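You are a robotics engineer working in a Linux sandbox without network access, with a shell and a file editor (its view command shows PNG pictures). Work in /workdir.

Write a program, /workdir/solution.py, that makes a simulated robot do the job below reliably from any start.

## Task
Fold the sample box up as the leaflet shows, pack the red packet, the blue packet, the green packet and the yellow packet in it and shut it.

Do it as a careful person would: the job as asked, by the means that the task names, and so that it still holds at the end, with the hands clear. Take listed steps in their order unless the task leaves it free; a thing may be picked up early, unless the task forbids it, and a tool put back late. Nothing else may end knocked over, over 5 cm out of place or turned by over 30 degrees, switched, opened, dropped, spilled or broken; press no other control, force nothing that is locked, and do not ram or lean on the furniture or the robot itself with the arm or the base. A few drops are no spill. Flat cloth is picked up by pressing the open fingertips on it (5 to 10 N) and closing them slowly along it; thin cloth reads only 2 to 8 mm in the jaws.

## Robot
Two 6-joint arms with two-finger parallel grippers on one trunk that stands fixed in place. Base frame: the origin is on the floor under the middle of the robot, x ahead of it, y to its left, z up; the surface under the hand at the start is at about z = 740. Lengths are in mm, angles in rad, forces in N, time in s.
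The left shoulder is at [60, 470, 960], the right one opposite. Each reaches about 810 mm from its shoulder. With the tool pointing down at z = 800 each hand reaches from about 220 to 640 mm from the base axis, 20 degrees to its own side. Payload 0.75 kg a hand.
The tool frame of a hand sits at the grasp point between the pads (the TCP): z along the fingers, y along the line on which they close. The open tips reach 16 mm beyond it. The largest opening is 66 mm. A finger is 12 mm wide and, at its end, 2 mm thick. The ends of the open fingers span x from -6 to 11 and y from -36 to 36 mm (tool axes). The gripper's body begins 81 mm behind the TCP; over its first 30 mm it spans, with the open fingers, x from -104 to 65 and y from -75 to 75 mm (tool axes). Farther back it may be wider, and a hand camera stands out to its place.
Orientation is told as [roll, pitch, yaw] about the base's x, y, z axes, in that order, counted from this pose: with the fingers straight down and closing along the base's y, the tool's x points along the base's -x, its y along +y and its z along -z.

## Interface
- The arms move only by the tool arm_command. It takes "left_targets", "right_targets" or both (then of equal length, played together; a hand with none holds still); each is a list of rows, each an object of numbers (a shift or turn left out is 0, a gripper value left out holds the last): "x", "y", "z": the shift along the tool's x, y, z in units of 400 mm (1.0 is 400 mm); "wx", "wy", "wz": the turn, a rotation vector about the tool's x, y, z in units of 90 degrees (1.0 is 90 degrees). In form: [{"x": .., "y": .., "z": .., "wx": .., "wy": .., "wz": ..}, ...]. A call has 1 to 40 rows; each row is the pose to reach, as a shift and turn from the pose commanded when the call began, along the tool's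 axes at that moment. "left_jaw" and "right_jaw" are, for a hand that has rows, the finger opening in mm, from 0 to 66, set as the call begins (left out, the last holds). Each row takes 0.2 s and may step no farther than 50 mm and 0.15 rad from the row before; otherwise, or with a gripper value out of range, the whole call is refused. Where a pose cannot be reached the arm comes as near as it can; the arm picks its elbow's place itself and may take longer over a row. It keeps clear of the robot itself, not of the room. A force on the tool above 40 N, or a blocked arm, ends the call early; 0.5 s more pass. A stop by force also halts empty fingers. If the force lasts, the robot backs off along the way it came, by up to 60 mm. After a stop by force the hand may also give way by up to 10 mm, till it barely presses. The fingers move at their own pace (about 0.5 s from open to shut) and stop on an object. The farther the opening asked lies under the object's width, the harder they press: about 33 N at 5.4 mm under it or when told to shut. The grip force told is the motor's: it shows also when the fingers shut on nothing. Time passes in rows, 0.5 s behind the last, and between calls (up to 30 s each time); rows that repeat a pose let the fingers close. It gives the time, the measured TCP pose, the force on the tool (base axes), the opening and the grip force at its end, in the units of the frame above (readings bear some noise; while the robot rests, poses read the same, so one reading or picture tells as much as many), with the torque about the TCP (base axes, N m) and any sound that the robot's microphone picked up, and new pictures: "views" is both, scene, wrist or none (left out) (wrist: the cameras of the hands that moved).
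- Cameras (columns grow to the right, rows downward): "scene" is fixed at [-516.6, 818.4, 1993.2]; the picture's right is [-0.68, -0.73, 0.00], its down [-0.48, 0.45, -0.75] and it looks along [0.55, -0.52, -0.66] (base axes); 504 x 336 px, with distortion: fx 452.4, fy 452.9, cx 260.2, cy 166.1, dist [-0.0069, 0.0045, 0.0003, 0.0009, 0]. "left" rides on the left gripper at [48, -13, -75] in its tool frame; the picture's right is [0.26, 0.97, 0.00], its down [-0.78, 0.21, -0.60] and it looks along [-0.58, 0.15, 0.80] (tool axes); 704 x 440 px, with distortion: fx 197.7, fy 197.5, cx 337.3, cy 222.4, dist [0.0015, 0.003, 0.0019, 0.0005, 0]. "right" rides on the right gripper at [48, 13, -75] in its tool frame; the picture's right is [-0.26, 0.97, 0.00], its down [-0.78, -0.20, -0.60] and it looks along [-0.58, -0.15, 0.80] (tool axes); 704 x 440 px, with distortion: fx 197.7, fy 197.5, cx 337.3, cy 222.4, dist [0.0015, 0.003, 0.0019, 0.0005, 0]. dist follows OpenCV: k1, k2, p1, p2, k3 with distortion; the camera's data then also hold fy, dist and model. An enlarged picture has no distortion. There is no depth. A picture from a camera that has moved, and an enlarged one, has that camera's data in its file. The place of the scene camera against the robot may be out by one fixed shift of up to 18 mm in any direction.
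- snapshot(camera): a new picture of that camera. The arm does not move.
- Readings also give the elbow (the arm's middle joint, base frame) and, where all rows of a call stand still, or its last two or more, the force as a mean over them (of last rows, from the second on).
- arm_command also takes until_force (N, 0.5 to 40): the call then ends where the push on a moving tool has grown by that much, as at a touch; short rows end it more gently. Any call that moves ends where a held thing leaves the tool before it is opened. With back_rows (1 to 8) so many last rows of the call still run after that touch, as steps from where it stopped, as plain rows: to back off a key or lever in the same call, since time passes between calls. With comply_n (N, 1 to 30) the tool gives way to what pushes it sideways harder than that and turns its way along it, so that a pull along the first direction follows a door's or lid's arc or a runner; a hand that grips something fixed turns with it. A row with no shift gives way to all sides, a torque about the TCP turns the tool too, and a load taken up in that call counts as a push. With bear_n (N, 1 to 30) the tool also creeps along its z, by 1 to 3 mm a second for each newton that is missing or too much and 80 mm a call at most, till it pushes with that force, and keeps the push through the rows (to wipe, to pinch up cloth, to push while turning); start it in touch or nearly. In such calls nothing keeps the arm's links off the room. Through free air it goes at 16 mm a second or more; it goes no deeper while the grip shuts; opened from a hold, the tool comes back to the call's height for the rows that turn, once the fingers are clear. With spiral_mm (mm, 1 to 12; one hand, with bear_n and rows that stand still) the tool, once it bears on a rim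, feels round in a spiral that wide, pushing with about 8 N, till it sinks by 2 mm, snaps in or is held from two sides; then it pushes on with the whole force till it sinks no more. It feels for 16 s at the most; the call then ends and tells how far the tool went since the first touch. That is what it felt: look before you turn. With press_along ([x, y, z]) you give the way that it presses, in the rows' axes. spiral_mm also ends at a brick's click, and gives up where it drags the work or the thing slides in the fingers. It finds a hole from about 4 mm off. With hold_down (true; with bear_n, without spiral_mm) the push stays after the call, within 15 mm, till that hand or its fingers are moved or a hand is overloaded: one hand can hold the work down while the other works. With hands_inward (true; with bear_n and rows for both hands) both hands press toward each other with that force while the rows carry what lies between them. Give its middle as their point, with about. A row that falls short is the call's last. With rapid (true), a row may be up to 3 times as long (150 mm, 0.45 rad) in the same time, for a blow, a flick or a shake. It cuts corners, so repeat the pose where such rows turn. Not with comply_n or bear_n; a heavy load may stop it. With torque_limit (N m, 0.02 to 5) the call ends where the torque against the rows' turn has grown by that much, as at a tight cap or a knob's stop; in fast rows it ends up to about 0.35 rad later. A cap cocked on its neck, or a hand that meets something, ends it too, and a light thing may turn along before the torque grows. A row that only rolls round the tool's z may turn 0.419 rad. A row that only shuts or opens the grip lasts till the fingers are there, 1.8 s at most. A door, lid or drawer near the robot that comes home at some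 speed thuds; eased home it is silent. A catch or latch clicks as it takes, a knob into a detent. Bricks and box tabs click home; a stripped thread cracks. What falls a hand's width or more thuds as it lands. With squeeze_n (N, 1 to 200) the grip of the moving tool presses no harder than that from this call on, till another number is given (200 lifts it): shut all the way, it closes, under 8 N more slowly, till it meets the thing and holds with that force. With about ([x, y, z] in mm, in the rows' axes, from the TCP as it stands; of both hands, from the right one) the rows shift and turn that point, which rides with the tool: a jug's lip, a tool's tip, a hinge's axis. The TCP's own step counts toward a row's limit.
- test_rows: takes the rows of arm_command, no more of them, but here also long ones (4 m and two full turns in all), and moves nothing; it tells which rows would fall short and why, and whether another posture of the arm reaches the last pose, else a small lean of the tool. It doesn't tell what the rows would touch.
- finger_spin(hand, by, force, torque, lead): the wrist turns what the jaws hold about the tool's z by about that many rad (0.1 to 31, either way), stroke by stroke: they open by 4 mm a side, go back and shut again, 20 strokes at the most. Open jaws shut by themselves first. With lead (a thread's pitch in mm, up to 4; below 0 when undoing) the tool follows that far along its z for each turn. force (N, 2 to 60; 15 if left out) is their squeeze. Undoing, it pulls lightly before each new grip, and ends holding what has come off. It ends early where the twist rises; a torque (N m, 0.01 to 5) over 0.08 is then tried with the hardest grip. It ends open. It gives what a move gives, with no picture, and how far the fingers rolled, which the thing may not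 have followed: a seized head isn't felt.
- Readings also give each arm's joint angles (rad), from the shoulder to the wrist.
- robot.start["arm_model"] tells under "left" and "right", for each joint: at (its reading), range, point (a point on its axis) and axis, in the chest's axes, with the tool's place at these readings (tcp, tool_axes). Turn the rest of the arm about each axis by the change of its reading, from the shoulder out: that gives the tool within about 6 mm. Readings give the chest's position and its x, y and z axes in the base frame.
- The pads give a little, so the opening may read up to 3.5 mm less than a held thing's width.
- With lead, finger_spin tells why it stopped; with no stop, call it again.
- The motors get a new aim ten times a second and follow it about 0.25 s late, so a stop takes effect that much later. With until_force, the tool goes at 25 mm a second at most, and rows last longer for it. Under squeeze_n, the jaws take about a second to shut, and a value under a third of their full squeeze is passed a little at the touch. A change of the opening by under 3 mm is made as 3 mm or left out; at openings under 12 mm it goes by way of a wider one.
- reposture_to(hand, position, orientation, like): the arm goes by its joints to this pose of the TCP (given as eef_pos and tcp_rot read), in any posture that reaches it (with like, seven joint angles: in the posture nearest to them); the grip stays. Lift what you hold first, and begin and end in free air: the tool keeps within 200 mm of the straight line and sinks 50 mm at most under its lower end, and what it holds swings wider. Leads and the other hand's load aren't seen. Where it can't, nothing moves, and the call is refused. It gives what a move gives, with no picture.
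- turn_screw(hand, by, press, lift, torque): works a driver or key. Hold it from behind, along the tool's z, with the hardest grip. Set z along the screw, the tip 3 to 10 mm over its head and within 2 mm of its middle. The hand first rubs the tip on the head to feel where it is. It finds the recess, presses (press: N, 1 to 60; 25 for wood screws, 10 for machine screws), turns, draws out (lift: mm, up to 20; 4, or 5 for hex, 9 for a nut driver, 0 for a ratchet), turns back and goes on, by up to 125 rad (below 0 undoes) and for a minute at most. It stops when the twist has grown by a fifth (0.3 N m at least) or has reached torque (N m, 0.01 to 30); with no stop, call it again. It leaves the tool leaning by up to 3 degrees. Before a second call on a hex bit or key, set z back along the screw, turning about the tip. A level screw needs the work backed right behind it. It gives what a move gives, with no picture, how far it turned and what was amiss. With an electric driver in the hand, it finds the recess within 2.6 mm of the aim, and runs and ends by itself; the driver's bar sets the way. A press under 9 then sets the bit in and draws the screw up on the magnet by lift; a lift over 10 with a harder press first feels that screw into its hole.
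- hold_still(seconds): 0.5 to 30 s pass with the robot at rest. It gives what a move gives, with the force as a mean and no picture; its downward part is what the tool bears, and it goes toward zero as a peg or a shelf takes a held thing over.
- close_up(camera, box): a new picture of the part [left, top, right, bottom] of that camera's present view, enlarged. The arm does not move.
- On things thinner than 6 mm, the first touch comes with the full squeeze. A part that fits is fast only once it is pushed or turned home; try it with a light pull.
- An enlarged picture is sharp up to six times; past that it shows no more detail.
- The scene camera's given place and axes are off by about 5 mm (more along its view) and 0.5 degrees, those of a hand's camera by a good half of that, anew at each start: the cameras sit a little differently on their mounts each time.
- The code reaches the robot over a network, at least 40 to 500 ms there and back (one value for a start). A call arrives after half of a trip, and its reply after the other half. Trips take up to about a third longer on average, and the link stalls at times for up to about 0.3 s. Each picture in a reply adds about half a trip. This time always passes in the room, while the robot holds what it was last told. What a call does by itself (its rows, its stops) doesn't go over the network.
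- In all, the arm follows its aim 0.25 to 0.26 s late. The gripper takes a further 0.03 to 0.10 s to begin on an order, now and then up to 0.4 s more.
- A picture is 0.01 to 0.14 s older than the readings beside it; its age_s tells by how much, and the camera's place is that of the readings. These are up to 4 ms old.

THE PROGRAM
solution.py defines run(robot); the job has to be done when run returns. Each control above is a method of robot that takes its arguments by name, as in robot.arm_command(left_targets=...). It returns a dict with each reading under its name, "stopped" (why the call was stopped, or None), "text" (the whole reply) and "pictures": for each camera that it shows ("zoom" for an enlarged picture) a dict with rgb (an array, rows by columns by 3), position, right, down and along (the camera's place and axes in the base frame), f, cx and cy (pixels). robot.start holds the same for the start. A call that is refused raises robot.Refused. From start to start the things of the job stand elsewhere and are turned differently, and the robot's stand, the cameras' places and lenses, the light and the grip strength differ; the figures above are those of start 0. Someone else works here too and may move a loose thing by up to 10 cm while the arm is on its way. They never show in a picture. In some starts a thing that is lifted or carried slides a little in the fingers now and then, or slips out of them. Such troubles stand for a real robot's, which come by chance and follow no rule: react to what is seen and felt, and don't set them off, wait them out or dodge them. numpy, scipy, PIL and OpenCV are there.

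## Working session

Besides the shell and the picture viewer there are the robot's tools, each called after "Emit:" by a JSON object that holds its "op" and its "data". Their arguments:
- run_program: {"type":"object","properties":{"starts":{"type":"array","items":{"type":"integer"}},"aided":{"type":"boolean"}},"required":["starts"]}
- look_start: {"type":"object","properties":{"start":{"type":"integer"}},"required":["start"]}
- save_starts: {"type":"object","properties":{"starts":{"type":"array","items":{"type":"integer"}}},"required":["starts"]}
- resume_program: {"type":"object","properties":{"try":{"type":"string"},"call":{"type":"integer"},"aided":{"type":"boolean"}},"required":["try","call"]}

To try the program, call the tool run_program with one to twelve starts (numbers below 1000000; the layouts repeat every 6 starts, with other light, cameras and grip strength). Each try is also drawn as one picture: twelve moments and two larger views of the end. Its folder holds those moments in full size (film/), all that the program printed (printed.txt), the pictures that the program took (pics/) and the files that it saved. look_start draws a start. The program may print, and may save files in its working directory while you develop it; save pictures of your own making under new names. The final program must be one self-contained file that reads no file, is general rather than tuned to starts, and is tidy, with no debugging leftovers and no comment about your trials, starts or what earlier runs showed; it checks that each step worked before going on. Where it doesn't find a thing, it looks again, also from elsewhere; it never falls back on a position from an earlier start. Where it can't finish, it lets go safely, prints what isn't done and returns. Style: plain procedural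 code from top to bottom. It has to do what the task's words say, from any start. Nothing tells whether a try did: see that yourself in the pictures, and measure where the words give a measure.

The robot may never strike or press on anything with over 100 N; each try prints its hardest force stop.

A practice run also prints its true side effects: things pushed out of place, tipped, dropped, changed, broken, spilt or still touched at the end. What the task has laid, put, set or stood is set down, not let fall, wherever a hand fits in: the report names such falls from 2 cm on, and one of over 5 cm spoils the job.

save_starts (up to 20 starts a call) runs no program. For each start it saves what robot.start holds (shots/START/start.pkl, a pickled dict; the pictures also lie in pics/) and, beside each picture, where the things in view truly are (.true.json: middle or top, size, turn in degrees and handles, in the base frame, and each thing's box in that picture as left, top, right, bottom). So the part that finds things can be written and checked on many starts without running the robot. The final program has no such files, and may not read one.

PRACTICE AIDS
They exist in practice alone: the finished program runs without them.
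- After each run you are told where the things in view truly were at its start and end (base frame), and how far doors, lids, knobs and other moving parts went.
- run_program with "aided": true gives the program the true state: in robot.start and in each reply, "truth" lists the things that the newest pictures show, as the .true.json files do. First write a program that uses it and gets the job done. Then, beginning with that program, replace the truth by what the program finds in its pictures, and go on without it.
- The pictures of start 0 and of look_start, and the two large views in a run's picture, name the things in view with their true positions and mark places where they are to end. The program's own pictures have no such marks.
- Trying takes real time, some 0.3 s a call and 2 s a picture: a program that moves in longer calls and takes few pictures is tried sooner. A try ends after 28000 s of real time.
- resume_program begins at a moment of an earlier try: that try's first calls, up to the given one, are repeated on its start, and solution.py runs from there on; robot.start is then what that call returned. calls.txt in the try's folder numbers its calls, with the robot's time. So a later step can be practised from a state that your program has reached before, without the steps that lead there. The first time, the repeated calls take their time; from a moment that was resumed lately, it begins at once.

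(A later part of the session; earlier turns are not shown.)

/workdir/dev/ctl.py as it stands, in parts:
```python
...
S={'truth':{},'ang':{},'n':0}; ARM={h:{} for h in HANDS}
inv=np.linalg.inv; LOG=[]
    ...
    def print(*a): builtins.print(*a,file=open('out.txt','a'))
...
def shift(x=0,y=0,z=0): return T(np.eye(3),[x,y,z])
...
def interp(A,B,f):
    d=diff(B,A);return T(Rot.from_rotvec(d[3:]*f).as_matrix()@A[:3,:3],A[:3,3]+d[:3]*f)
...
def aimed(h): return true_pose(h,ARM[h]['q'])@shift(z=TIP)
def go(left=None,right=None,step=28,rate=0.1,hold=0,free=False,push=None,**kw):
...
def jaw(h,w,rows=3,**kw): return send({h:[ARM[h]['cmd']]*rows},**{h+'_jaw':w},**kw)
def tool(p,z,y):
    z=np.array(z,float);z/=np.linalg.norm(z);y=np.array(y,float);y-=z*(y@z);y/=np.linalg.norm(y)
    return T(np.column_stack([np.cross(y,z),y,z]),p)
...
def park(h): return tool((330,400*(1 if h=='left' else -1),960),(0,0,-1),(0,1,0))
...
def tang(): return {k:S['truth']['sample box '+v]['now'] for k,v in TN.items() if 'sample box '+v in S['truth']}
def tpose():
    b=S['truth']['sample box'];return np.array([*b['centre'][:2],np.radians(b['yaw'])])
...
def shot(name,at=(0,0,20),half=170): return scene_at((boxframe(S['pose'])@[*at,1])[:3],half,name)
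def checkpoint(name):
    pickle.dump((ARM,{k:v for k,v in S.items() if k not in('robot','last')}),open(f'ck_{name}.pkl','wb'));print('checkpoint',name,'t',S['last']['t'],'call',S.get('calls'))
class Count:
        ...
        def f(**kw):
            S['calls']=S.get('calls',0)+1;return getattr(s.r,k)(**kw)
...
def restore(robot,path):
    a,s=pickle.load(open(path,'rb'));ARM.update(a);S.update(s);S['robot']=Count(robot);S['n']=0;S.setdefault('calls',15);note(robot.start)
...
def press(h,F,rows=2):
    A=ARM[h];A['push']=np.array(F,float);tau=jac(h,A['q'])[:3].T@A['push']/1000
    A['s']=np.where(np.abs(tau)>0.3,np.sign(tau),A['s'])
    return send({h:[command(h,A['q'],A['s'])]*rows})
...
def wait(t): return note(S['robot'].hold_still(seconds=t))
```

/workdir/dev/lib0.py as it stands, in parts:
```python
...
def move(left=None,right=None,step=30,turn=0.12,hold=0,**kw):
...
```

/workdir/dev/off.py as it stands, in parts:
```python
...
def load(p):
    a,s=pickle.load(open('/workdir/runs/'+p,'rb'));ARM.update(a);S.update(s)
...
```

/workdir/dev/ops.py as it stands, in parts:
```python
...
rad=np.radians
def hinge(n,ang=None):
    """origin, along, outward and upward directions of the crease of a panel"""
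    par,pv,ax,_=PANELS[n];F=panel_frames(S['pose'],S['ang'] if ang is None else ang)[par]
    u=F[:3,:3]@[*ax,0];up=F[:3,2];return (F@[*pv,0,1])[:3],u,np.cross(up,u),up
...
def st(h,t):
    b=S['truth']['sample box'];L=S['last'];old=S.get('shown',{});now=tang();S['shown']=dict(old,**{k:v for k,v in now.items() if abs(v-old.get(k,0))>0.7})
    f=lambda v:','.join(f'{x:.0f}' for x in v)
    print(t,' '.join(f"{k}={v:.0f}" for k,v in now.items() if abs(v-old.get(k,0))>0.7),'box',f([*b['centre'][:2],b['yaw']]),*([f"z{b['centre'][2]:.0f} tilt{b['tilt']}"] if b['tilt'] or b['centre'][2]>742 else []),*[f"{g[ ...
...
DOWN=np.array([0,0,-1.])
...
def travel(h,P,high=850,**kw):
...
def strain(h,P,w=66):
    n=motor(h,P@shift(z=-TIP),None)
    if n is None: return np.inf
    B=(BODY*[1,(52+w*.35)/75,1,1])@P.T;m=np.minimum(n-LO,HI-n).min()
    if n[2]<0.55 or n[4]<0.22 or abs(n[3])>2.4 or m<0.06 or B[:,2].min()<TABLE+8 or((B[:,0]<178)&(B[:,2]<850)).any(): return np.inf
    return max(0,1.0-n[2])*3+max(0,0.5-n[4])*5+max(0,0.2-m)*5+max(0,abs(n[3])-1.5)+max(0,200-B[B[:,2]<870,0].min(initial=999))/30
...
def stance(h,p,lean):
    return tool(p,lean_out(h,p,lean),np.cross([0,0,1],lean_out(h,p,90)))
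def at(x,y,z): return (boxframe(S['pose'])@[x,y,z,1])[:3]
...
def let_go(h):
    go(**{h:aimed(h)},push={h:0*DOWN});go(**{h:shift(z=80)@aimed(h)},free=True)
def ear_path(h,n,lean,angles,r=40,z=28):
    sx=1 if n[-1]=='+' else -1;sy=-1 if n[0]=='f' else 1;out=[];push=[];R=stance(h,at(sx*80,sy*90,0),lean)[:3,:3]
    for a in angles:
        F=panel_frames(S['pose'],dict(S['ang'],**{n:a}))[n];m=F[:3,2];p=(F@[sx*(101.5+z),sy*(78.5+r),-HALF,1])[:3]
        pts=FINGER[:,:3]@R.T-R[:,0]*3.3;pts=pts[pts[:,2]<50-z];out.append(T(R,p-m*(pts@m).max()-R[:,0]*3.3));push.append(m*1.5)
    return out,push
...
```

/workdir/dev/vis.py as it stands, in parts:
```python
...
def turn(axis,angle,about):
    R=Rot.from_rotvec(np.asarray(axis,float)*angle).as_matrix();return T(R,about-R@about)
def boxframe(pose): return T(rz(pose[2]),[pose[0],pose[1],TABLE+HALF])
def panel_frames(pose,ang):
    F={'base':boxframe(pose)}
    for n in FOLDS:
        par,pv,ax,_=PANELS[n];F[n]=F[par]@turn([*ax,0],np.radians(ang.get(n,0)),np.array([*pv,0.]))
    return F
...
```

```bash
cd /workdir; cat dev/vis.py; cat dev/off.py dev/mont.py dev/o.sh
```

```text
import numpy as np, cv2
from scipy.spatial.transform import Rotation as Rot
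from ak import rz
TABLE=740.; HALF=1.5
def mirror(pts): return [(-x,y) for x,y in pts][::-1]
def both(pts): return pts+mirror(pts)
PANELS={'base':(None,(0,0),(1,0),both([(101.5,-81.5),(101.5,81.5)])),
 'front':('base',(0,-81.5),(-1,0),both([(103,-131.5),(103,-81.5)])),
 'top':('front',(0,-131.5),(-1,0),both([(99,-138),(99,-131.5)])),
 'inner':('top',(0,-138),(-1,0),both([(96,-187.5),(98.7,-138)])),
 'back':('base',(0,81.5),(1,0),both([(101.5,81.5),(101.5,132)])),
 'lid':('back',(0,132),(1,0),both([(97,132),(97,284.5)])),
 'tuck':('lid',(0,284.5),(1,0),both([(91.7,284.5),(80.3,326)]))}
for s,n in((1,'+'),(-1,'-')):
    f=(lambda p:p) if s>0 else mirror
    PANELS['side'+n]=('base',(s*101.5,0),(0,-s),f([(101.5,-79),(151.7,-79),(151.7,79),(101.5,79)]))
    PANELS['fear'+n]=('side'+n,(0,-78.5),(-1,0),f([(104.7,-139),(139.5,-139),(149.5,-119.3),(149.5,-78.5),(104.7,-78.5)]))
    PANELS['bear'+n]=('side'+n,(0,78.5),(1,0),f([(104.7,78.5),(149.5,78.5),(149.5,115.8),(139.3,135.5),(104.7,135.5)]))
    PANELS['wing'+n]=('lid',(s*97,0),(0,-s),f([(97,138),(105.7,139.7),(113.3,144.7),(122,154.4),(131.2,168.3),(139,184.2),(139,261.3),(97,277.8)]))
NAMES=list(PANELS); FOLDS=NAMES[1:]
def chain(n): return [] if n=='base' else chain(PANELS[n][0])+[n]
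def T(R,p):
    M=np.eye(4);M[:3,:3]=R;M[:3,3]=p;return M
def turn(axis,angle,about):
    R=Rot.from_rotvec(np.asarray(axis,float)*angle).as_matrix();return T(R,about-R@about)
def boxframe(pose): return T(rz(pose[2]),[pose[0],pose[1],TABLE+HALF])
def panel_frames(pose,ang):
    F={'base':boxframe(pose)}
    for n in FOLDS:
        par,pv,ax,_=PANELS[n];F[n]=F[par]@turn([*ax,0],np.radians(ang.get(n,0)),np.array([*pv,0.]))
    return F
def cut_edges():
    E=[]
    def inside(p,n): return cv2.pointPolygonTest(np.float32(PANELS[n][3]),(float(p[0]),float(p[1])),False)>=0
    for n in NAMES:
        P=np.array(PANELS[n][3],float)
        for a,b in zip(P,np.roll(P,-1,0)):
            L=np.linalg.norm(b-a);t=(b-a)/L;out=np.array([t[1],-t[0]]);k=max(1,int(L/4))
            for f in (np.arange(k)+.5)/k:
                p=a+(b-a)*f
                if n=='inner' and p[1]<-187 and 37<abs(p[0])<76:
                    if not 41<abs(p[0])<71: continue
                    p=p+[0,-3.2]
                nb=[m for m in NAMES if m!=n and inside(p+out*0.8,m)]
                E.append((NAMES.index(n),*p,*out,NAMES.index(nb[0]) if nb else -1))
    for s in(1,-1):
        for x in np.arange(41,72,4.): E+= [(0,s*x,-73.4,0,-1,-1),(0,s*x,-77.7,0,1,-1)]
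        E+=[(0,s*37.5,-75.5,s,0,-1),(0,s*74.2,-75.5,-s,0,-1)]
    return np.array(E)
EDGES=cut_edges()
def cam_of(p): return T(np.column_stack([p['right'],p['down'],p['along']]),p['position'])
def ortho(M):
    M=M.copy();M[:3,:3]=Rot.from_matrix(M[:3,:3]).as_matrix();return M
def project(p,C,X):
    Y=(X-C[:3,3])@C[:3,:3];z=np.maximum(Y[...,2],1e-3);x=Y[...,0]/z;y=Y[...,1]/z
    if 'dist' in p:
        k1,k2,p1,p2,k3=p['dist'];r=np.minimum(x*x+y*y,9);g=1+r*(k1+r*(k2+r*k3))
        x,y=x*g+2*p1*x*y+p2*(r+2*x*x),y*g+p1*(r+2*y*y)+2*p2*x*y
    return np.stack([p['cx']+p['f']*x,p['cy']+p.get('fy',p['f'])*y],-1),Y
def hidden(F,eye,X,own):
    hid=np.zeros(len(X),bool)
    for i,n in enumerate(NAMES):
        I=np.linalg.inv(F[n]);e=I[:3,:3]@eye+I[:3,3];Y=X@I[:3,:3].T+I[:3,3]
        lv=np.sign(e[2])*HALF
        t=(e[2]-lv)/(e[2]-Y[:,2]+1e-9);Q=e[:2]+t[:,None]*(Y[:,:2]-e[:2])
        P=np.array(PANELS[n][3],float);D=np.roll(P,-1,0)-P;N=np.column_stack([D[:,1],-D[:,0]])/np.linalg.norm(D,axis=1)[:,None]
        ins=(((Q[:,None]-P)*N).sum(-1)<1.0).all(1)
        hid|=ins&(t>0)&((Y[:,2]-lv)*np.sign(e[2])<-1.0)&(own!=i)
    return hid
def edge_points(F,eye):
    k=EDGES[:,0].astype(int);M=np.array([F[n] for n in NAMES])[k]
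    side=np.sign(((eye-M[:,:3,3])*M[:,:3,2]).sum(1))
    X=np.einsum('nij,nj->ni',M[:,:3,:3],np.column_stack([EDGES[:,1:3],side*HALF]))+M[:,:3,3]
    O=np.einsum('nij,nj->ni',M[:,:3,:2],EDGES[:,3:5])
    return k,X,O,M[:,:3,2]
def features(p):
    if 'feat' not in p:
        im=cv2.GaussianBlur(p['rgb'].astype(np.float32),(0,0),0.7)
        sm=cv2.GaussianBlur(im,(0,0),1.0)
        p['feat']=np.dstack([im[...,0],(sm[...,0]-sm[...,1])/(sm[...,0]+sm[...,1]+8),(sm[...,0]-sm[...,2])/(sm[...,0]+sm[...,2]+8)])
    return p['feat']
def draw(p,C,pose,ang,scale=1,extra=None):
    im=cv2.resize(p['rgb'],None,fx=scale,fy=scale,interpolation=cv2.INTER_CUBIC)
    F=panel_frames(pose,ang);k,X,O,Nn=edge_points(F,C[:3,3]);v=~hidden(F,C[:3,3],X,k);u,Y=project(p,C,X)
    for a,ok,z,cr in zip(u,v,Y[:,2],EDGES[:,5]):
        if ok and z>10 and abs(a).max()<3000: cv2.circle(im,tuple(int(x) for x in (a+.5)*scale),1,(255,255,0) if cr<0 else (0,255,255),-1)
    if extra is not None:
        for a in extra: cv2.circle(im,tuple(int(x) for x in (a+.5)*scale),1,(255,0,255),-1)
    return im
def match(p,C,F,reach,strict):
    k,X,O,Nn=edge_points(F,C[:3,3]);u,Y=project(p,C,X);Tn=np.cross(Nn,O)
    t=project(p,C,X+Tn)[0]-u;n=np.column_stack([t[:,1],-t[:,0]]);n/=np.linalg.norm(n,axis=1)[:,None]+1e-9
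    n*=np.sign(((project(p,C,X+O)[0]-u)*n).sum(1))[:,None]
    H,W=p['rgb'].shape[:2]
    ok=(Y[:,2]>25)&(u[:,0]>4)&(u[:,0]<W-5)&(u[:,1]>4)&(u[:,1]<H-5)&(EDGES[:,5]<0)
    ok[ok]=~hidden(F,C[:3,3],X[ok],k[ok])
    k,X,u,n=k[ok],X[ok],u[ok],n[ok]
    if not len(k): return k,X,u,n
    s=np.arange(-reach-5,reach+5.1,1.0);G=(u[:,None]+s[None,:,None]*n[:,None]).astype(np.float32)
    P=cv2.remap(features(p),G[...,0],G[...,1],cv2.INTER_LINEAR,borderMode=cv2.BORDER_REPLICATE)
    R=P[...,0];g=np.zeros_like(R);g[:,1:-1]=R[:,:-2]-R[:,2:]
    c=slice(5,-5);card=(P[:,2:-8,1]>0.06)&(P[:,2:-8,2]>0.17);teal=np.minimum(P[:,8:-2,1],P[:,10:,1])<-0.04
    peak=(g[:,c]>=g[:,4:-6])&(g[:,c]>g[:,6:-4])&(g[:,c]>0.12*R[:,3:-7])&card
    if strict: peak&=teal
    cost=np.where(peak,np.abs(s[c]),1e9);j=cost.argmin(1);good=cost.min(1)<1e8;j+=5;i=np.arange(len(j))
    a,b,d=g[i,j-1],g[i,j],g[i,j+1];off=s[j]+0.5*(a-d)/np.minimum(a-2*b+d,-1e-6)
    return k[good],X[good],(u+off[:,None]*n)[good],n[good]
def fit_cam(p,C,pose,ang,sched):
    F=panel_frames(pose,ang);C0=C.copy();x=np.zeros(6);W0=np.diag(1/np.array([12.]*3+[0.07]*3)**2)
    for reach,strict in sched:
        k,X,U,n=match(p,C,F,reach,strict)
        if len(k)<10: return C,0,9,None,U
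        for it in range(4):
            u,Y=project(p,C,X);r=((u-U)*n).sum(1)
            gc=np.column_stack([n[:,0],n[:,1],-(n[:,0]*Y[:,0]+n[:,1]*Y[:,1])/Y[:,2]])*(p['f']/Y[:,2])[:,None];gw=gc@C[:3,:3].T
            J=np.column_stack([-gw,-np.cross(X-C[:3,3],gw)])
            sc=max(reach/3/(1+it*.5),0.5);w=1/(1+(r/sc)**2)**2/sc**2
            Hh=J.T@(J*w[:,None])+W0;dx=-np.linalg.solve(Hh,J.T@(w*r)+W0@x);x+=dx
            C=T(Rot.from_rotvec(x[3:]).as_matrix()@C0[:3,:3],C0[:3,3]+x[:3])
    inl=np.abs(r)<1.0
    return C,inl.sum(),inl.mean(),Hh,U[inl]
from ops import *
import sys
def load(p):
    a,s=pickle.load(open('/workdir/runs/'+p,'rb'));ARM.update(a);S.update(s)
def why(h,poses):
    q=ARM[h]['q']
    for P in poses:
        n=motor(h,P@shift(z=-TIP),q)
        if n is None: print('   reach');continue
        B=BODY@P.T;q=n;print('  ',np.round(n,1).tolist(),f"z{B[:,2].min()-740:.0f}",'keep' if ((B[:,0]<185)&(B[:,2]<850)).any() else '')
import sys,glob,numpy as np
from PIL import Image
d=sys.argv[1] if '/' in sys.argv[1] else sorted(glob.glob(f'/workdir/runs/{sys.argv[1]}*'))[-1]
cols=int(sys.argv[2]) if len(sys.argv)>2 else 3;w=int(sys.argv[3]) if len(sys.argv)>3 else 450
fs=sorted(glob.glob(d+'/v*.png'))
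if len(sys.argv)>4: fs=[fs[i] for i in eval(sys.argv[4]) if i<len(fs)]
ims=[np.array(Image.open(f).convert('RGB').resize((w,w*2//3),Image.LANCZOS)) for f in fs]
while len(ims)%cols: ims.append(ims[0]*0)
Image.fromarray(np.vstack([np.hstack(ims[i:i+cols]) for i in range(0,len(ims),cols)])).save('/workdir/dev/m.png');print(d,len(fs))
d=$(ls -d /workdir/runs/* | tail -1); cut -c1-${1:-170} $d/out.txt
```

View /workdir/start0/pics/000_scene.png

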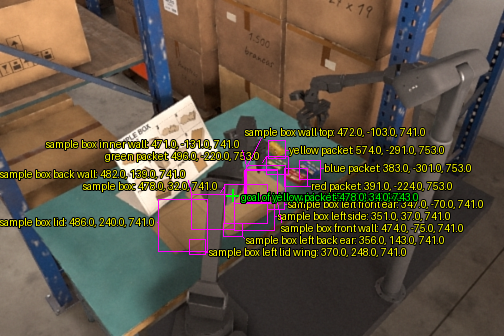

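```bash
cd /workdir; ls runs | tail -5; ls runs/036_start2; cat runs/037_start2/out.txt; cat shots/0/pics/*scene*.true.json | head -c 5000; ls dev/*.png
```

```text
033_start2
034_start2
035_start2
036_start2
037_start2
calls.txt
ck_far.pkl
ck_far2.pkl
film
film.png
log.pkl
out.txt
pics
printed.txt
solution.py
v001.png
hold 20 0.41277293182715946
 hold  box 421,123,18 l: e 0,1,-0 F 3,-0,18 w50/0 t366
ear fear- 15 0.0
 at  box 421,123,18 r: e -2,1,-3 F 0,1,1 w0/4 t375
 pushed side-=92 fear-=126 box 421,123,18 r: e 5,-6,0 F -9,-21,5 w0/5 t380
 held  box 421,124,18 r: e 5,-5,0 F -7,-18,4 w0/5 t384
 away side-=83 fear-=72 box 421,124,18 r: e -0,-0,-3 F -0,-1,-3 w0/5 t387
ear fear+ 0 inf
{"time_s": 0.0, "things": [{"name": "sample box", "centre": [478.0, 32.0, 741.0], "size": [203.0, 163.0, 3.0], "yaw": -2.0, "tilt": 0, "foot_top_z": [740.0, 743.0], "box": [224, 184, 267, 223]}, {"name": "red packet", "centre": [391.0, -224.0, 753.0], "size": [76.0, 47.0, 26.0], "yaw": 9.0, "tilt": 0, "foot_top_z": [740.0, 766.0], "box": [284, 168, 307, 186]}, {"name": "sample box inside", "top": [478.0, 34.0, 743.0], "size": [176.0, 126.0], "yaw": -2.0}, {"name": "blue packet", "centre": [383.0, -301.0, 753.0], "size": [76.0, 47.0, 26.0], "yaw": -2.0, "tilt": 0, "foot_top_z": [740.0, 766.0], "box": [299, 160, 320, 179]}, {"name": "green packet", "centre": [496.0, -220.0, 753.0], "size": [76.0, 47.0, 26.0], "yaw": 4.0, "tilt": 0, "foot_top_z": [740.0, 766.0], "box": [266, 156, 288, 174]}, {"name": "yellow packet", "centre": [574.0, -291.0, 753.0], "size": [76.0, 47.0, 26.0], "yaw": -6.0, "tilt": 0, "foot_top_z": [740.0, 766.0], "box": [268, 140, 285, 158]}, {"name": "sample box left side", "centre": [351.0, 37.0, 741.0], "moves": "turns", "axis": [0.04, 1.0, 0.0], "pivot": [376.0, 36.0, 741.0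], "now": 0.0, "shut_open": [90.0, 0.0], "box": [234, 203, 274, 230]}, {"name": "sample box left back ear", "centre": [356.0, 143.0, 741.0], "handles": [[367.0, 164.0, 741.0]], "moves": "turns", "axis": [1.0, -0.04, 0.0], "pivot": [354.0, 115.0, 741.0], "now": 0.0, "shut_open": [90.0, 0.0], "box": [223, 223, 242, 236]}, {"name": "sample box left front ear", "centre": [347.0, -70.0, 741.0], "handles": [[356.0, -93.0, 741.0]], "moves": "turns", "axis": [-1.0, 0.04, 0.0], "pivot": [348.0, -41.0, 741.0], "now": -0.0, "shut_open": [90.0, 0.0], "box": [267, 195, 284, 209]}, {"name": "sample box back wall", "centre": [482.0, 139.0, 741.0], "moves": "turns", "axis": [1.0, -0.04, 0.0], "pivot": [481.0, 114.0, 741.0], "now": -0.0, "shut_open": [90.0, 0.0], "box": [191, 194, 234, 229]}, {"name": "sample box front wall", "centre": [474.0, -75.0, 741.0], "moves": "turns", "axis": [-1.0, 0.04, 0.0], "pivot": [475.0, -49.0, 741.0], "now": -0.0, "shut_open": [90.0, 0.0], "box": [244, 170, 277, 202]}, {"name": "sample box inner wall", "centre": [471.0, -131.0, 741.0], "handles": [[471.0, -147.0, 741.0]], "moves": "turns", "axis": [-1.0, 0.04, 0.0], "pivot": [472.0, -106.0, 741.0], "now": -0.0, "shut_open": [90.0, 0.0], "box": [246, 165, 285, 195]}, {"name": "sample box left lid wing", "centre": [370.0, 248.0, 741.0], "handles": [[356.0, 260.0, 741.0]], "moves": "turns", "axis": [0.04, 1.0, 0.0], "pivot": [389.0, 244.0, 741.0], "now": 0.0, "shut_open": [90.0, 0.0], "box": [189, 239, 205, 254]}, {"name": "sample box wall top", "centre": [472.0, -103.0, 741.0], "moves": "turns", "axis": [-1.0, 0.04, 0.0], "pivot": [473.0, -99.0, 741.0], "now": -0.0, "shut_open": [90.0, 0.0], "box": [245, 169, 277, 195]}, {"name": "sample box lid", "centre": [486.0, 240.0, 741.0], "moves": "turns", "axis": [1.0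, -0.04, 0.0], "pivot": [483.0, 164.0, 741.0], "now": 0.0, "shut_open": [90.0, 0.0], "box": [158, 199, 207, 251]}, {"name": "sample box right side", "centre": [604.0, 27.0, 741.0], "moves": "turns", "axis": [-0.04, -1.0, 0.0], "pivot": [579.0, 28.0, 741.0], "now": 0.0, "shut_open": [90.0, 0.0]}]}dev/m.png
dev/m2.png
```

```bash
cd /workdir/dev; cat > /tmp/a.py <<'E'
import sys;sys.path.insert(0,'/workdir/dev')
from off import *
L=pickle.load(open('/workdir/runs/037_start2/log.pkl','rb'))
for s,c,r in L: print(list(s),len(list(s.values())[0]),r['t'],r['left_force'],r['right_force'],r['left_eef_pos'],r['right_eef_pos'])
print(L[-1][2]['text'])
E
python3 /tmp/a.py; ls /workdir/runs/037_start2/film /workdir/runs/037_start2/pics; cat p2.py
```

```text
['left'] 14 363.0 [1.8, 0.0, 1.3] [0.4, 0.3, 0.3] [421.9, 131.4, 785.2] [333.3, -407.5, 978.7]
['left'] 2 364.1 [1.0, -1.6, 1.6] [-1.0, 0.1, -0.7] [421.9, 132.2, 766.6] [333.3, -407.5, 978.7]
['left'] 2 365.3 [-1.7, 3.2, 5.2] [1.0, 0.6, -1.3] [420.2, 131.6, 760.5] [333.3, -407.5, 978.7]
['left'] 2 366.4 [3.0, -0.1, 18.2] [0.2, 1.6, 0.5] [420.2, 131.7, 760.2] [333.3, -407.5, 978.7]
['right'] 21 373.6 [2.5, -0.1, 20.3] [1.0, 1.5, 1.9] [420.2, 131.8, 760.2] [331.9, -27.8, 822.6]
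['right'] 4 375.2 [1.5, 0.4, 19.2] [0.3, 1.2, 0.9] [420.2, 131.8, 760.2] [332.2, -27.5, 773.9]
['right'] 20 379.9 [2.0, 2.0, 20.8] [-9.3, -21.1, 4.9] [421.8, 133.1, 760.3] [381.2, 34.9, 784.8]
['right'] 5 385.6 [-0.5, 0.7, 21.3] [3.0, 5.6, -3.0] [420.8, 132.9, 760.4] [382.6, -9.5, 780.7]
['right'] 2 386.8 [0.8, 1.3, 21.1] [-0.4, -0.6, -2.8] [420.8, 132.8, 760.4] [383.7, -8.6, 825.1]
t: 386.8
left_eef_pos: [420.8, 132.8, 760.4]
left_tcp_rot: [-0.002, -0.332, -0.728]
left_force: [0.8, 1.3, 21.1]
left_torque: [0.2, -0.17, 0.24]
left_width: 49.9
left_grip_force: 0.1
left_joint angles: [0.754, 0.625, 0.0, 1.765, -0.014, 0.421, 0.037]
left_elbow: [223.0, 316.8, 1167.9]
right_eef_pos: [383.7, -8.6, 825.1]
right_tcp_rot: [-0.051, -0.216, 0.991]
right_force: [-0.4, -0.6, -2.8]
right_torque: [0.03, -0.03, 0.03]
right_width: 0.0
right_grip_force: 4.7
right_joint angles: [0.976, 0.74, 0.0, 1.248, -0.059, 0.939, 0.021]
right_elbow: [198.1, -266.0, 1141.0]
right joints allow a turn about the tool's z of: [2.967, -2.967]
chest position: [-0.3, -0.1, 960.1]
chest axes: [[1.0, 0.0, 0.0003], [0.0, 1.0, 0.0001], [-0.0003, -0.0001, 1.0]]
/workdir/runs/037_start2/film:
00_248s.png
01_262s.png
02_262s.png
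03_277s.png
04_296s.png
05_311s.png
06_311s.png
07_329s.png
08_352s.png
09_374s.png
10_374s.png
11_387s.png

/workdir/runs/037_start2/pics:
189_zoom.json
189_zoom.png
from off import *
import ops
load('029_start2/ck_near.pkl')
for h in HANDS: ARM[h]['cal'][:]=0
def ok(h,P):
    n=ik(h,P@shift(z=-TIP))
    if n is None: return False
    B=BODY@P.T
    return n[2]>0.72 and n[4]>0.33 and abs(n[3])<2.2 and np.minimum(n-LO,HI-n).min()>.1 and B[:,2].min()>748 and not((B[:,0]<180)&(B[:,2]<850)).any()
def run(h,f,a0):
    a=a0
    while a<=140 and ok(h,f(a)): a+=5
    return a-5
def stage(n):
    sd=any(all(ok(h,straddle_pose(h,n,s,0,a)) for a in(0,20,30,42)) for h in HANDS for s in(-60,-30,0,30,60))
    g=p=0
    for h in HANDS:
      for s in(-55,0,55):
        for l in(0,10,20):
            t,b,w=grab_geometry(50,24,74);g=max(g,run(h,lambda a:grab_pose(h,n,s,l,a,t,b),74)-74+24)
            if ok(h,pinch_pose(h,n,s,l,77,60)@shift(y=0)): p=max(p,run(h,lambda a:pinch_pose(h,n,s,l,a,22),75))
    return f"{'S' if sd else '-'}{g:3.0f}{p:4.0f}"
for yaw in(0,15,30):
    print('yaw',yaw)
    for y in(60,120,180):
        o=[]
        for x in(380,400,420,440):
            S['pose']=np.array([x,y,rad(yaw)]);o.append(stage('side-')+' '+stage('side+'))
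        print(y,' | '.join(o))
```

```bash
cd /workdir/dev
cat > w.py <<'E'
from ops import *
import ops
def hand_boxes(w):
    y=52+.35*w
    return np.array([[[-104,-y,-230],[65,y,-97]],[[22,-36,-115],[72,36,-76]],[[-16,-w/2-34,-97],[16,w/2+34,-60]]])
def hand_points(h,P,w):
    pts=[[x,y,z,1] for lo,hi in hand_boxes(w) for x in np.linspace(lo[0],hi[0],5) for y in np.linspace(lo[1],hi[1],4) for z in np.linspace(lo[2],hi[2],3)]
    return (np.array(pts+[[3,s*w/2,-d,1] for s in(-1,1) for d in(0,30)])@P.T)[:,:3]
def gap(P,w,points):
    if not len(points): return 999.
    Y=(points-P[:3,3])@P[:3,:3];B=hand_boxes(w)
    return np.maximum(B[:,0,None]-Y,Y-B[:,1,None]).max(-1).min()
def spot(h,x,y,lean): return stance(h,at(x,y,HALF),lean)@shift(-9)
def hold(h,spots,others=(),F=20,w=50):
    """press the card on the table where the other hand's poses leave room"""
    pts=np.vstack([hand_points(o,P,wo) for o,P,wo in others]) if len(others) else []
    def cost(o):
        P=spot(h,*o[0],o[1]);return strain(h,P,w)+o[1]/40+max(0,50-gap(P,w,pts))/8+spots.index(o[0])*.1
    o=min(itertools.product(spots,range(5,46,5)),key=cost);P=spot(h,*o[0],o[1]);print('hold',h,o,round(cost(o),1),round(gap(P,w,pts)))
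    travel(h,shift(z=25)@P,**{h+'_jaw':w});go(**{h:shift(z=6)@P},step=10,free=True);go(**{h:P},step=3);press(h,F*DOWN);st(h,' hold')
def slide(h,goal,F=15):
    here=S['pose'];move=lambda f:boxframe(here+(goal-here)*f)@inv(boxframe(here))
    lean=min(range(5,46,5),key=lambda l:max(strain(h,move(f)@spot(h,0,0,l)) for f in(0,.5,1))+l/40);P=spot(h,0,0,lean)
    travel(h,shift(z=25)@P,**{h+'_jaw':66});go(**{h:shift(z=6)@P},step=10,free=True);go(**{h:P},step=3);press(h,F*DOWN);st(h,f' slide {lean}')
    k=int(np.linalg.norm((goal-here)[:2])/10)+2;d=np.r_[(goal-here)[:2],0];d/=np.linalg.norm(d)
    go(**{h:[move((i+1)/k)@P for i in range(k)]},push={h:[F*DOWN+.4*F*d]*k});st(h,' slid')
    go(**{h:aimed(h)},push={h:0*DOWN});go(**{h:shift(z=60)@aimed(h)},free=True);st(h,' off')
def ear_plan(h,n,top):
    a0=S['ang'].get(n,0);A=[a0-16,a0,*np.arange(a0+10,top,10),top]
    lean=min(range(0,50,5),key=lambda l:max(strain(h,P,0) for P in ear_path(h,n,l,A[::3]+[top])[0])+l/30)
    return lean,*ear_path(h,n,lean,A)
def ear(h,n,top=138,hold=8):
    lean,P,F=ear_plan(h,n,top);print('ear',n,lean,round(max(strain(h,p,0) for p in P),1))
    travel(h,shift(z=45)@P[0],**{h+'_jaw':0});go(**{h:P[0]},step=12,free=True)
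    go(**{h:P[1:]},push={h:F[1:]},step=8);st('both',' pushed');wait(hold)
    P,F=ear_path(h,n,lean,np.arange(top-15,55,-15));go(**{h:P},push={h:0*DOWN});go(**{h:shift(z=45)@P[-1]},free=True);st(h,' away')
def see(): S['ang']=tang();S['pose']=tpose()
E
cat > ../solution.py <<'E'
import sys; sys.path.insert(0,'/workdir/dev')
from w import *
def run(robot):
    restore(robot,'/workdir/runs/036_start2/ck_far.pkl');see()
    slide('left',np.array([400,60,rad(15)]));see()
    hold('left',[(0,60),(0,110),(0,160)],[('right',P,0) for n in('fear-','fear+') for P in ear_plan('right',n,138)[1][::3]])
    for n in('fear-','fear+'): ear('right',n);see()
    shot('front ears',(0,0,20),200)
    let_go('left');travel('left',park('left'))
    hold('right',[(0,-50),(0,-105),(0,-160)],[('left',P,0) for n in('bear-','bear+') for P in ear_plan('left',n,138)[1][::3]])
    for n in('bear-','bear+'): ear('left',n);see()
    let_go('right');travel('right',park('right'));travel('left',park('left'))
    shot('ears',(0,0,20),200);checkpoint('ears')
E
```

```text
(no output)
```

Emit:
{"op": "resume_program", "data": {"try": "runs/036_start2", "call": 144, "aided": true}}

```text
start 2: the program crashed; ended at 403 s after 17 calls; force stops 0; side effects: sample box lid is still touched; picture: runs/038_start2/film.png
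truly, at the start (base frame, mm): sample box middle [459.0, 32.0, 741.0], turned 0.0 degrees; red packet middle [394.0, -263.0, 753.0], turned 4.0 degrees; sample box inside top [459.0, 34.0, 743.0], turned 0.0 degrees; blue packet middle [415.0, -341.0, 753.0], turned -5.0 degrees; green packet middle [582.0, -241.0, 753.0], turned 7.0 degrees; yellow packet middle [524.0, -324.0, 753.0], turned 4.0 degrees; sample box left side middle [333.0, 32.0, 741.0], turned to 0.0 degrees (shut 90.0, open 0.0); sample box left front ear middle [333.0, -76.0, 741.0], turned to -0.0 degrees (shut 90.0, open 0.0); sample box left back ear middle [333.0, 138.0, 741.0], turned to 0.0 degrees (shut 90.0, open 0.0); sample box front wall middle [460.0, -75.0, 741.0], turned to -0.0 degrees (shut 90.0, open 0.0); sample box wall top middle [460.0, -103.0, 741.0], turned to -0.0 degrees (shut 90.0, open 0.0); sample box back wall middle [459.0, 139.0, 741.0], turned to -0.0 degrees (shut 90.0, open 0.0); sample box inner wall middle [460.0, -131.0, 741.0], turned to -0.0 degrees (shut 90.0, open 0.0); sample box right side middle [586.0, 32.0, 741.0], turned to 0.0 degrees (shut 90.0, open 0.0); sample box left lid wing middle [343.0, 243.0, 741.0], turned to 0.0 degrees (shut 90.0, open 0.0); sample box right front ear middle [586.0, -75.0, 741.0], turned to -0.0 degrees (shut 90.0, open 0.0)
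truly, at the end (base frame, mm): sample box middle [414.0, 69.0, 742.0], turned 19.0 degrees; red packet middle [394.0, -263.0, 753.0], turned 4.0 degrees; sample box inside top [414.0, 70.0, 743.0], turned 19.0 degrees; blue packet middle [415.0, -341.0, 753.0], turned -5.0 degrees; green packet middle [582.0, -241.0, 753.0], turned 7.0 degrees; yellow packet middle [524.0, -324.0, 753.0], turned 4.0 degrees; sample box lid middle [346.0, 266.0, 741.0], turned to 0.1 degrees (shut 90.0, open 0.0); sample box back wall middle [379.0, 170.0, 741.0], turned to -0.0 degrees (shut 90.0, open 0.0); sample box left front ear middle [355.0, -65.0, 767.0], turned to 10.1 degrees (shut 90.0, open 0.0); sample box right back ear middle [479.0, 204.0, 766.0], turned to -1.1 degrees (shut 90.0, open 0.0); sample box left back ear middle [280.0, 135.0, 766.0], turned to -1.3 degrees (shut 90.0, open 0.0); sample box left side middle [316.0, 35.0, 767.0], turned to 83.2 degrees (shut 90.0, open 0.0); sample box right lid wing middle [455.0, 307.0, 742.0], turned to 1.1 degrees (shut 90.0, open 0.0); sample box left lid wing middle [235.0, 231.0, 742.0], turned to 0.4 degrees (shut 90.0, open 0.0); sample box front wall middle [449.0, -32.0, 742.0], turned to 0.0 degrees (shut 90.0, open 0.0); sample box wall top middle [459.0, -59.0, 742.0], turned to 0.6 degrees (shut 90.0, open 0.0)
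truly, parts that move: sample box left side turns from 90 (shut) to 0 (open) degrees: 0 at the start, 0 to 110.2 on the way, 83.2 at the end; sample box left front ear turns from 90 (shut) to 0 (open) degrees: -0 at the start, -1.1 to 11.6 on the way, 10.1 at the end; sample box left back ear turns from 90 (shut) to 0 (open) degrees: 0 at the start, -1.3 to 0 on the way, -1.3 at the end; sample box front wall turns from 90 (shut) to 0 (open) degrees: -0 at the start, -1.9 to 0.4 on the way, 0 at the end; sample box wall top turns from 90 (shut) to 0 (open) degrees: -0 at the start, -0 to 0.6 on the way, 0.6 at the end; sample box back wall turns from 90 (shut) to 0 (open) degrees: -0 at the start, -0 to 0.4 on the way, -0 at the end; sample box inner wall turns from 90 (shut) to 0 (open) degrees: -0 at the start, -0 to 1.3 on the way, 1.3 at the end; sample box right side turns from 90 (shut) to 0 (open) degrees: 0 at the start, 0 to 82.1 on the way, 81.7 at the end
Traceback (most recent call last):
  File "solution.py", line 7, in run
    for n in('fear-','fear+'): ear('right',n);see()
                               ~~~^^^^^^^^^^^
  File "/workdir/dev/w.py", line 34, in ear
    travel(h,shift(z=45)@P[0],**{h+'_jaw':0});go(**{h:P[0]},step=12,free=True)
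    ~~~~~~^^^^^^^^^^^^^^^^^^^^^^^^^^^^^^^^^^^
  File "/workdir/dev/ops.py", line 117, in travel
    (a,qa),(b,qb)=reach(here),reach(P);k=int(np.abs(qb-qa).max()/0.07)+1
                                                    ~~^~~
TypeError: unsupported operand type(s) for -: 'NoneType' and 'float'
```

```bash
sh /workdir/dev/o.sh; cd /workdir; python3 dev/mont.py $(ls -d runs/* | tail -1) 2 560
```

```text
 slide 5  box 421,123,18 l: e 0,0,-0 F 3,-2,18 w66/0 t366
 slid side-=82 box 399,60,15 l: e -4,-3,0 F 0,9,14 w65/0 t369
 off  box 398,59,15 l: e -2,-5,1 F -0,0,-3 w66/0 t371
hold left ((0, 160), 10) 5.6 10
 hold  box 399,59,15 l: e -1,4,-0 F -4,3,29 w50/0 t379
ear fear- 0 0.0
 pushed side-=110 fear-=9 front=-2 box 414,69,19 l: e 4,10,-1 F -2,5,33 w50/0 r: e -7,4,-1 F -4,-9,2 w0/19 t392
 away side-=83 fear-=10 front=0 inner=1 box 414,69,19 r: e -1,1,-1 F -1,-1,-3 w0/18 t403
ear fear+ 0 infTraceback (most recent call last):
  File "/workdir/dev/mont.py", line 9, in <module>
    Image.fromarray(np.vstack([np.hstack(ims[i:i+cols]) for i in range(0,len(ims),cols)])).save('/workdir/dev/m.png');print(d,len(fs))
                    ~~~~~~~~~^^^^^^^^^^^^^^^^^^^^^^^^^^^^^^^^^^^^^^^^^^^^^^^^^^^^^^^^^^^^
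    return _nx.concatenate(arrs, 0, dtype=dtype, casting=casting)
           ~~~~~~~~~~~~~~~^^^^^^^^^^^^^^^^^^^^^^^^^^^^^^^^^^^^^^^
ValueError: need at least one array to concatenate
```

```bash
cd /workdir/dev; cat > w.py <<'E'
from ops import *
import ops
def see(): S['ang']=tang();S['pose']=tpose()
def hand_boxes(w):
    y=52+.35*w
    return np.array([[[-104,-y,-230],[65,y,-97]],[[22,-36,-115],[72,36,-76]],[[-16,-w/2-34,-97],[16,w/2+34,-60]]])
def hand_points(P,w):
    pts=[[x,y,z,1] for lo,hi in hand_boxes(w) for x in np.linspace(lo[0],hi[0],5) for y in np.linspace(lo[1],hi[1],4) for z in np.linspace(lo[2],hi[2],3)]
    return (np.array(pts+[[3,s*w/2,-d,1] for s in(-1,1) for d in(0,30)])@P.T)[:,:3]
def outline(n):
    P=np.array(PANELS[n][3],float);return np.vstack([np.linspace(a,b,int(np.linalg.norm(b-a)/25)+2)[:-1] for a,b in zip(P,np.roll(P,-1,0))])
def obstacles(ang=None,pose=None,but=()):
    F=panel_frames(S['pose'] if pose is None else pose,S['ang'] if ang is None else ang)
    pts=np.vstack([outline(n)@F[n][:3,:2].T+F[n][:3,3] for n in NAMES if n not in but])
    pk=[np.array(t['centre'])+rz(rad(t['yaw']))@[x,y,13] for k,t in S['truth'].items() if k.endswith('packet') and 'goal' not in k for x in(-38,0,38) for y in(-23,23)]
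    return np.vstack([pts[pts[:,2]>TABLE+8],*pk])
def gap(P,w,points):
    if not len(points): return 999.
    Y=(points-P[:3,3])@P[:3,:3];B=hand_boxes(w)
    return np.maximum(B[:,0,None]-Y,Y-B[:,1,None]).max(-1).min()
def risk(h,poses,w,points):
    c=0
    for P in poses:
        c=max(c,strain(h,P,w))
        if c<np.inf: c=max(c,(max(0,22-gap(P,w,points))/10)**2)
    return c
def choose(tag,cost,*options):
    o=min(itertools.product(*options),key=lambda o:cost(*o));print(tag,o,round(cost(*o),1));return o
def slant(ty,tx,k):
    """tool axes leaning ty along the box and tx across it, the fingers closing along the box"""
    t=rad(ty);return (boxframe(S['pose'])@T(ry(-rad(tx)),[0,0,0])@tool((0,0,0),(0,np.sin(t),-np.cos(t)),(0,k*np.cos(t),k*np.sin(t))))[:3,:3]
def finger_points(w=0,side=0):
    ys=lambda d:(-2-.36*d,2+.36*d) if side==0 else (side*w/2,side*(w/2+2+.36*d))
    return np.array([[x,y,1-d] for d in np.arange(0,56,2.5) for x in(-2.5-.2*d,9+.1*d) for y in ys(d)])
def touch(n,ang,R,u,v,face=-1,w=0,side=0):
    """tip pose with the finger against one face of a panel, its end over the point u,v"""
    F=panel_frames(S['pose'],dict(S['ang'],**ang))[n];m=-face*F[:3,2];end=np.array([3.3,side*w/2,1])
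    X=(finger_points(w,side)-end)@R.T;L=X@F[:3,:2]+[u,v];P=np.array(PANELS[n][3],float);D=np.roll(P,-1,0)-P
    on=(((L[:,None]-P)*np.column_stack([D[:,1],-D[:,0]])).sum(-1)<0).all(1);on[:4]=True
    return T(R,(F@[u,v,face*HALF,1])[:3]-m*(X[on]@m).max()-R@end),m
INW={'left':-1,'right':1}
def hold(h,spots,others=(),F=22):
    pts=np.vstack([obstacles()]+[hand_points(P,w) for P,w in others])
    def pose(p,ty,tx,k): return touch('base',{},slant(INW[h]*ty,tx,k),*p,face=1)[0]
    P=pose(*choose('hold',lambda p,ty,tx,k:risk(h,[pose(p,ty,tx,k)],0,pts)+spots.index(p)*.2+abs(ty-20)/60+abs(tx)/60,spots,(10,20,28,35),(-10,0,10,20),(1,-1)))
    travel(h,shift(z=25)@P,**{h+'_jaw':0});go(**{h:shift(z=6)@P},step=10,free=True);go(**{h:P},step=3);press(h,F*DOWN);st(h,' hold')
def spot(h,x,y,lean): return stance(h,at(x,y,HALF),lean)@shift(-9)
def slide(h,goal,F=15):
    here=S['pose'];move=lambda f:boxframe(here+(goal-here)*f)@inv(boxframe(here))
    lean=min(range(5,46,5),key=lambda l:max(strain(h,move(f)@spot(h,0,0,l)) for f in(0,.5,1))+l/40);P=spot(h,0,0,lean)
    travel(h,shift(z=25)@P,**{h+'_jaw':66});go(**{h:shift(z=6)@P},step=10,free=True);go(**{h:P},step=3);press(h,F*DOWN);st(h,f' slide {lean}')
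    k=int(np.linalg.norm((goal-here)[:2])/10)+2;d=np.r_[(goal-here)[:2],0];d/=np.linalg.norm(d)
    go(**{h:[move((i+1)/k)@P for i in range(k)]},push={h:[F*DOWN+.4*F*d]*k});st(h,' slid')
    go(**{h:aimed(h)},push={h:0*DOWN});go(**{h:shift(z=60)@aimed(h)},free=True);st(h,' off')
def ear_path(n,R,angles):
    sx=1 if n[-1]=='+' else -1;sy=-1 if n[0]=='f' else 1;side=S['ang']['side'+n[-1]]
    out=[touch(n,{n:a,'side'+n[-1]:side+np.interp(a,[0,20,90,135],[0,4,0,-4])},R,sx*(101.5+17),sy*(78.5+44)) for a in angles]
    return [o[0] for o in out],[1.5*o[1] for o in out]
def ear_plan(h,n,top=136):
    a0=S['ang'].get(n,0);A=[a0-16,a0,*np.arange(a0+10,top,10),top];pts=obstacles(but=[n])
    R=slant(*choose(n,lambda ty,tx,k:risk(h,ear_path(n,slant(ty,tx,k),A[::4]+[top])[0],0,pts)+abs(abs(ty)-35)/20+abs(tx)/20,[INW[h]*t for t in(25,30,35,40,45)],(-8,0,8,16),(1,-1)))
    return R,*ear_path(n,R,A)
def ear(h,n,top=136,hold=8):
    R,P,F=ear_plan(h,n,top)
    travel(h,shift(z=55)@P[0],**{h+'_jaw':0});go(**{h:P[0]},step=12,free=True)
    go(**{h:P[1:4]},push={h:F[1:4]},step=8);st(h,' 20')
    go(**{h:P[4:]},push={h:F[4:]},step=8);st('both',' pushed');wait(hold)
    P,F=ear_path(n,R,np.arange(top-15,55,-15));go(**{h:P},push={h:0*DOWN});go(**{h:shift(z=55)@P[-1]},free=True);st(h,' away')
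def ears(h,o,names,spots):
    hold(o,spots,[(P,0) for n in names for P in ear_plan(h,n)[1][::3]])
    for n in names: ear(h,n);see()
def edge_lift(h,n,root,u,v,R,k,top,N=7,w=30):
    """one pad pushes on the edge of the flat panels and carries it round the crease of root"""
    c,ax,o,up=hinge(root);F=panel_frames(S['pose'],S['ang'])[n];e=(F@[u,v,-HALF,1])[:3]
    side=int(np.sign(R[:,1]@o));end=R@[3.3,side*w/2,1];e=e+[0,0,1.4*abs(R[2,1])]
    return lambda a,out=0:(T(R,(turn(ax,rad(a),c)@[*(e+o*out),1])[:3]-end),turn(ax,rad(a),c)[:3,:3]@(-o*N+up*3))
def raise_front(h='right',o='left'):
    pts=obstacles()
    path=lambda ty,tx,k:edge_lift(h,'inner','front',0,-187.5,slant(ty,tx,k),k,90)
    Q=path(*choose('lift',lambda ty,tx,k:risk(h,[path(ty,tx,k)(a)[0] for a in(0,45,90)],30,pts)+abs(ty-15)/20+abs(tx)/5,(5,10,15,20,25,30),(0,5),(1,-1)))
    hold(o,[(0,0),(0,15),(0,30)],[(Q(a)[0],30) for a in(60,90)]+[(roll_pose(a,0,1)[0],30) for a in(90,135,170)],F=25)
    travel(h,shift(z=25)@Q(0,10)[0],**{h+'_jaw':30});go(**{h:shift(z=5)@Q(0,9)[0]},step=10,free=True);go(**{h:Q(0,8)[0]},step=3);press(h,5*DOWN);st(h,' down')
    P,F=Q(0);go(**{h:P},push={h:F+5*DOWN},step=3,hold=1);st(h,' at edge')
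    for A in([1,2,4,6,9,12],range(16,47,5),range(50,91,5)):
        go(**{h:[Q(a)[0] for a in A]},push={h:[Q(a)[1] for a in A]});st('both',f' {A[-1]}')
    wait(4);A=range(85,55,-6);go(**{h:[Q(a)[0] for a in A]},push={h:[Q(a)[1]*.5 for a in A]});go(**{h:Q(55,25)[0]},push={h:0*DOWN});st(h,' away')
def roll_pose(phi,tx,k,front=90,r=31):
    ty=min(45,(180-phi)/2);R=slant(ty,tx,k);ang=dict(front=front,top=phi/2,inner=phi/2);w=52
    if phi>90:
        F=panel_frames(S['pose'],dict(S['ang'],**ang))['inner'];p=(inv(boxframe(S['pose']))@F@[0,-138-r,-HALF,1]);w=(p[1]+83)/np.cos(rad(ty))
    P,m=touch('inner',ang,R,0,-138-r,w=w,side=k)
    return P,m*9*(phi>5)*np.clip((130-phi)/40,0,1),w
def roll(h='right',o='left'):
    pts=np.vstack([obstacles(but=['front','top','inner']),hand_points(aimed(o),0)]);f0=S['ang']['front'];p0=S['ang']['top']+S['ang']['inner']
    tx,k=choose('roll',lambda tx,k:risk(h,[roll_pose(a,tx,k)[0] for a in(0,45,90,135,180)],40,pts)+abs(tx)/20,(0,8,16,24),(1,-1))
    Q=lambda a,f=90:roll_pose(a,tx,k,f)
    travel(h,shift(z=20)@Q(p0,f0-14)[0],**{h+'_jaw':52});go(**{h:Q(p0,f0-10)[0]},free=True)
    A=np.linspace(f0,90,6);go(**{h:[Q(p0,f)[0] for f in A]});st(h,' up')
    for A in(range(10,51,10),range(60,91,10)):
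        go(**{h:[Q(a)[0] for a in A]},push={h:[Q(a)[1] for a in A]});st('both',f' {A[-1]}')
    shot('90',(0,-60,30),130)
    for a in(108,124,140,156,170):
        P,F,w=Q(a);go(**{h:P},push={h:F},rate=.2,squeeze_n=200,**{h+'_jaw':w});st(h,f' {a}')
        if a==140: shot('140',(0,-60,30),130)
    go(**{h:Q(180)[0]},hold=4,squeeze_n=28,**{h+'_jaw':0});st(h,' pinched');shot('180',(0,-60,30),130)
    c,ax,_,_=hinge('front');go(**{h:turn(ax,rad(4),c)@Q(180)[0]},push={h:8*DOWN},hold=3);st(h,' tilted')
    go(**{h:Q(180)[0]},push={h:0*DOWN});jaw(h,30,rows=1);st(h,' open');go(**{h:shift(z=60)@aimed(h)},free=True);st(h,' away')
E
cat > ../solution.py <<'E'
import sys; sys.path.insert(0,'/workdir/dev')
from w import *
def run(robot):
    restore(robot,'/workdir/runs/036_start2/ck_far.pkl');see()
    slide('left',np.array([400,60,rad(15)]));see()
    ears('right','left',('fear-','fear+'),[(0,20),(0,50)])
    shot('front ears',(0,0,20),200)
    let_go('left');travel('left',park('left'))
    ears('left','right',('bear-','bear+'),[(0,-20),(0,-50)])
    let_go('right');travel('right',park('right'));travel('left',park('left'))
    shot('ears',(0,0,20),200);checkpoint('ears')
E
cat > /tmp/a.py <<'E'
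import sys;sys.path.insert(0,'/workdir/dev')
from off import load
from w import *
import w
load('036_start2/ck_far.pkl');S['ang']=tang();S['pose']=np.array([400,60,rad(15)])
def stop(*a,**k): raise StopIteration
w.travel=stop
for f in(lambda:ears('right','left',('fear-','fear+'),[(0,20),(0,50)]),lambda:ears('left','right',('bear-','bear+'),[(0,-20),(0,-50)]),raise_front,roll):
    try: f()
    except StopIteration: pass
E
time python3 /tmp/a.py
```

```text
fear- (35, 0, 1) 0.0
fear+ (25, -8, 1) inf
hold ((0, 20), 20, 0, 1) 0.0
bear- (-25, -8, 1) inf
bear+ (-35, 0, 1) 0.1
hold ((0, -20), 20, 10, 1) 0.2
lift (15, 0, -1) 0.3
hold ((0, 15), 20, 0, 1) 0.2
roll (8, -1) 0.5
real	0m1.701s
user	0m1.313s
sys	0m0.130s
```

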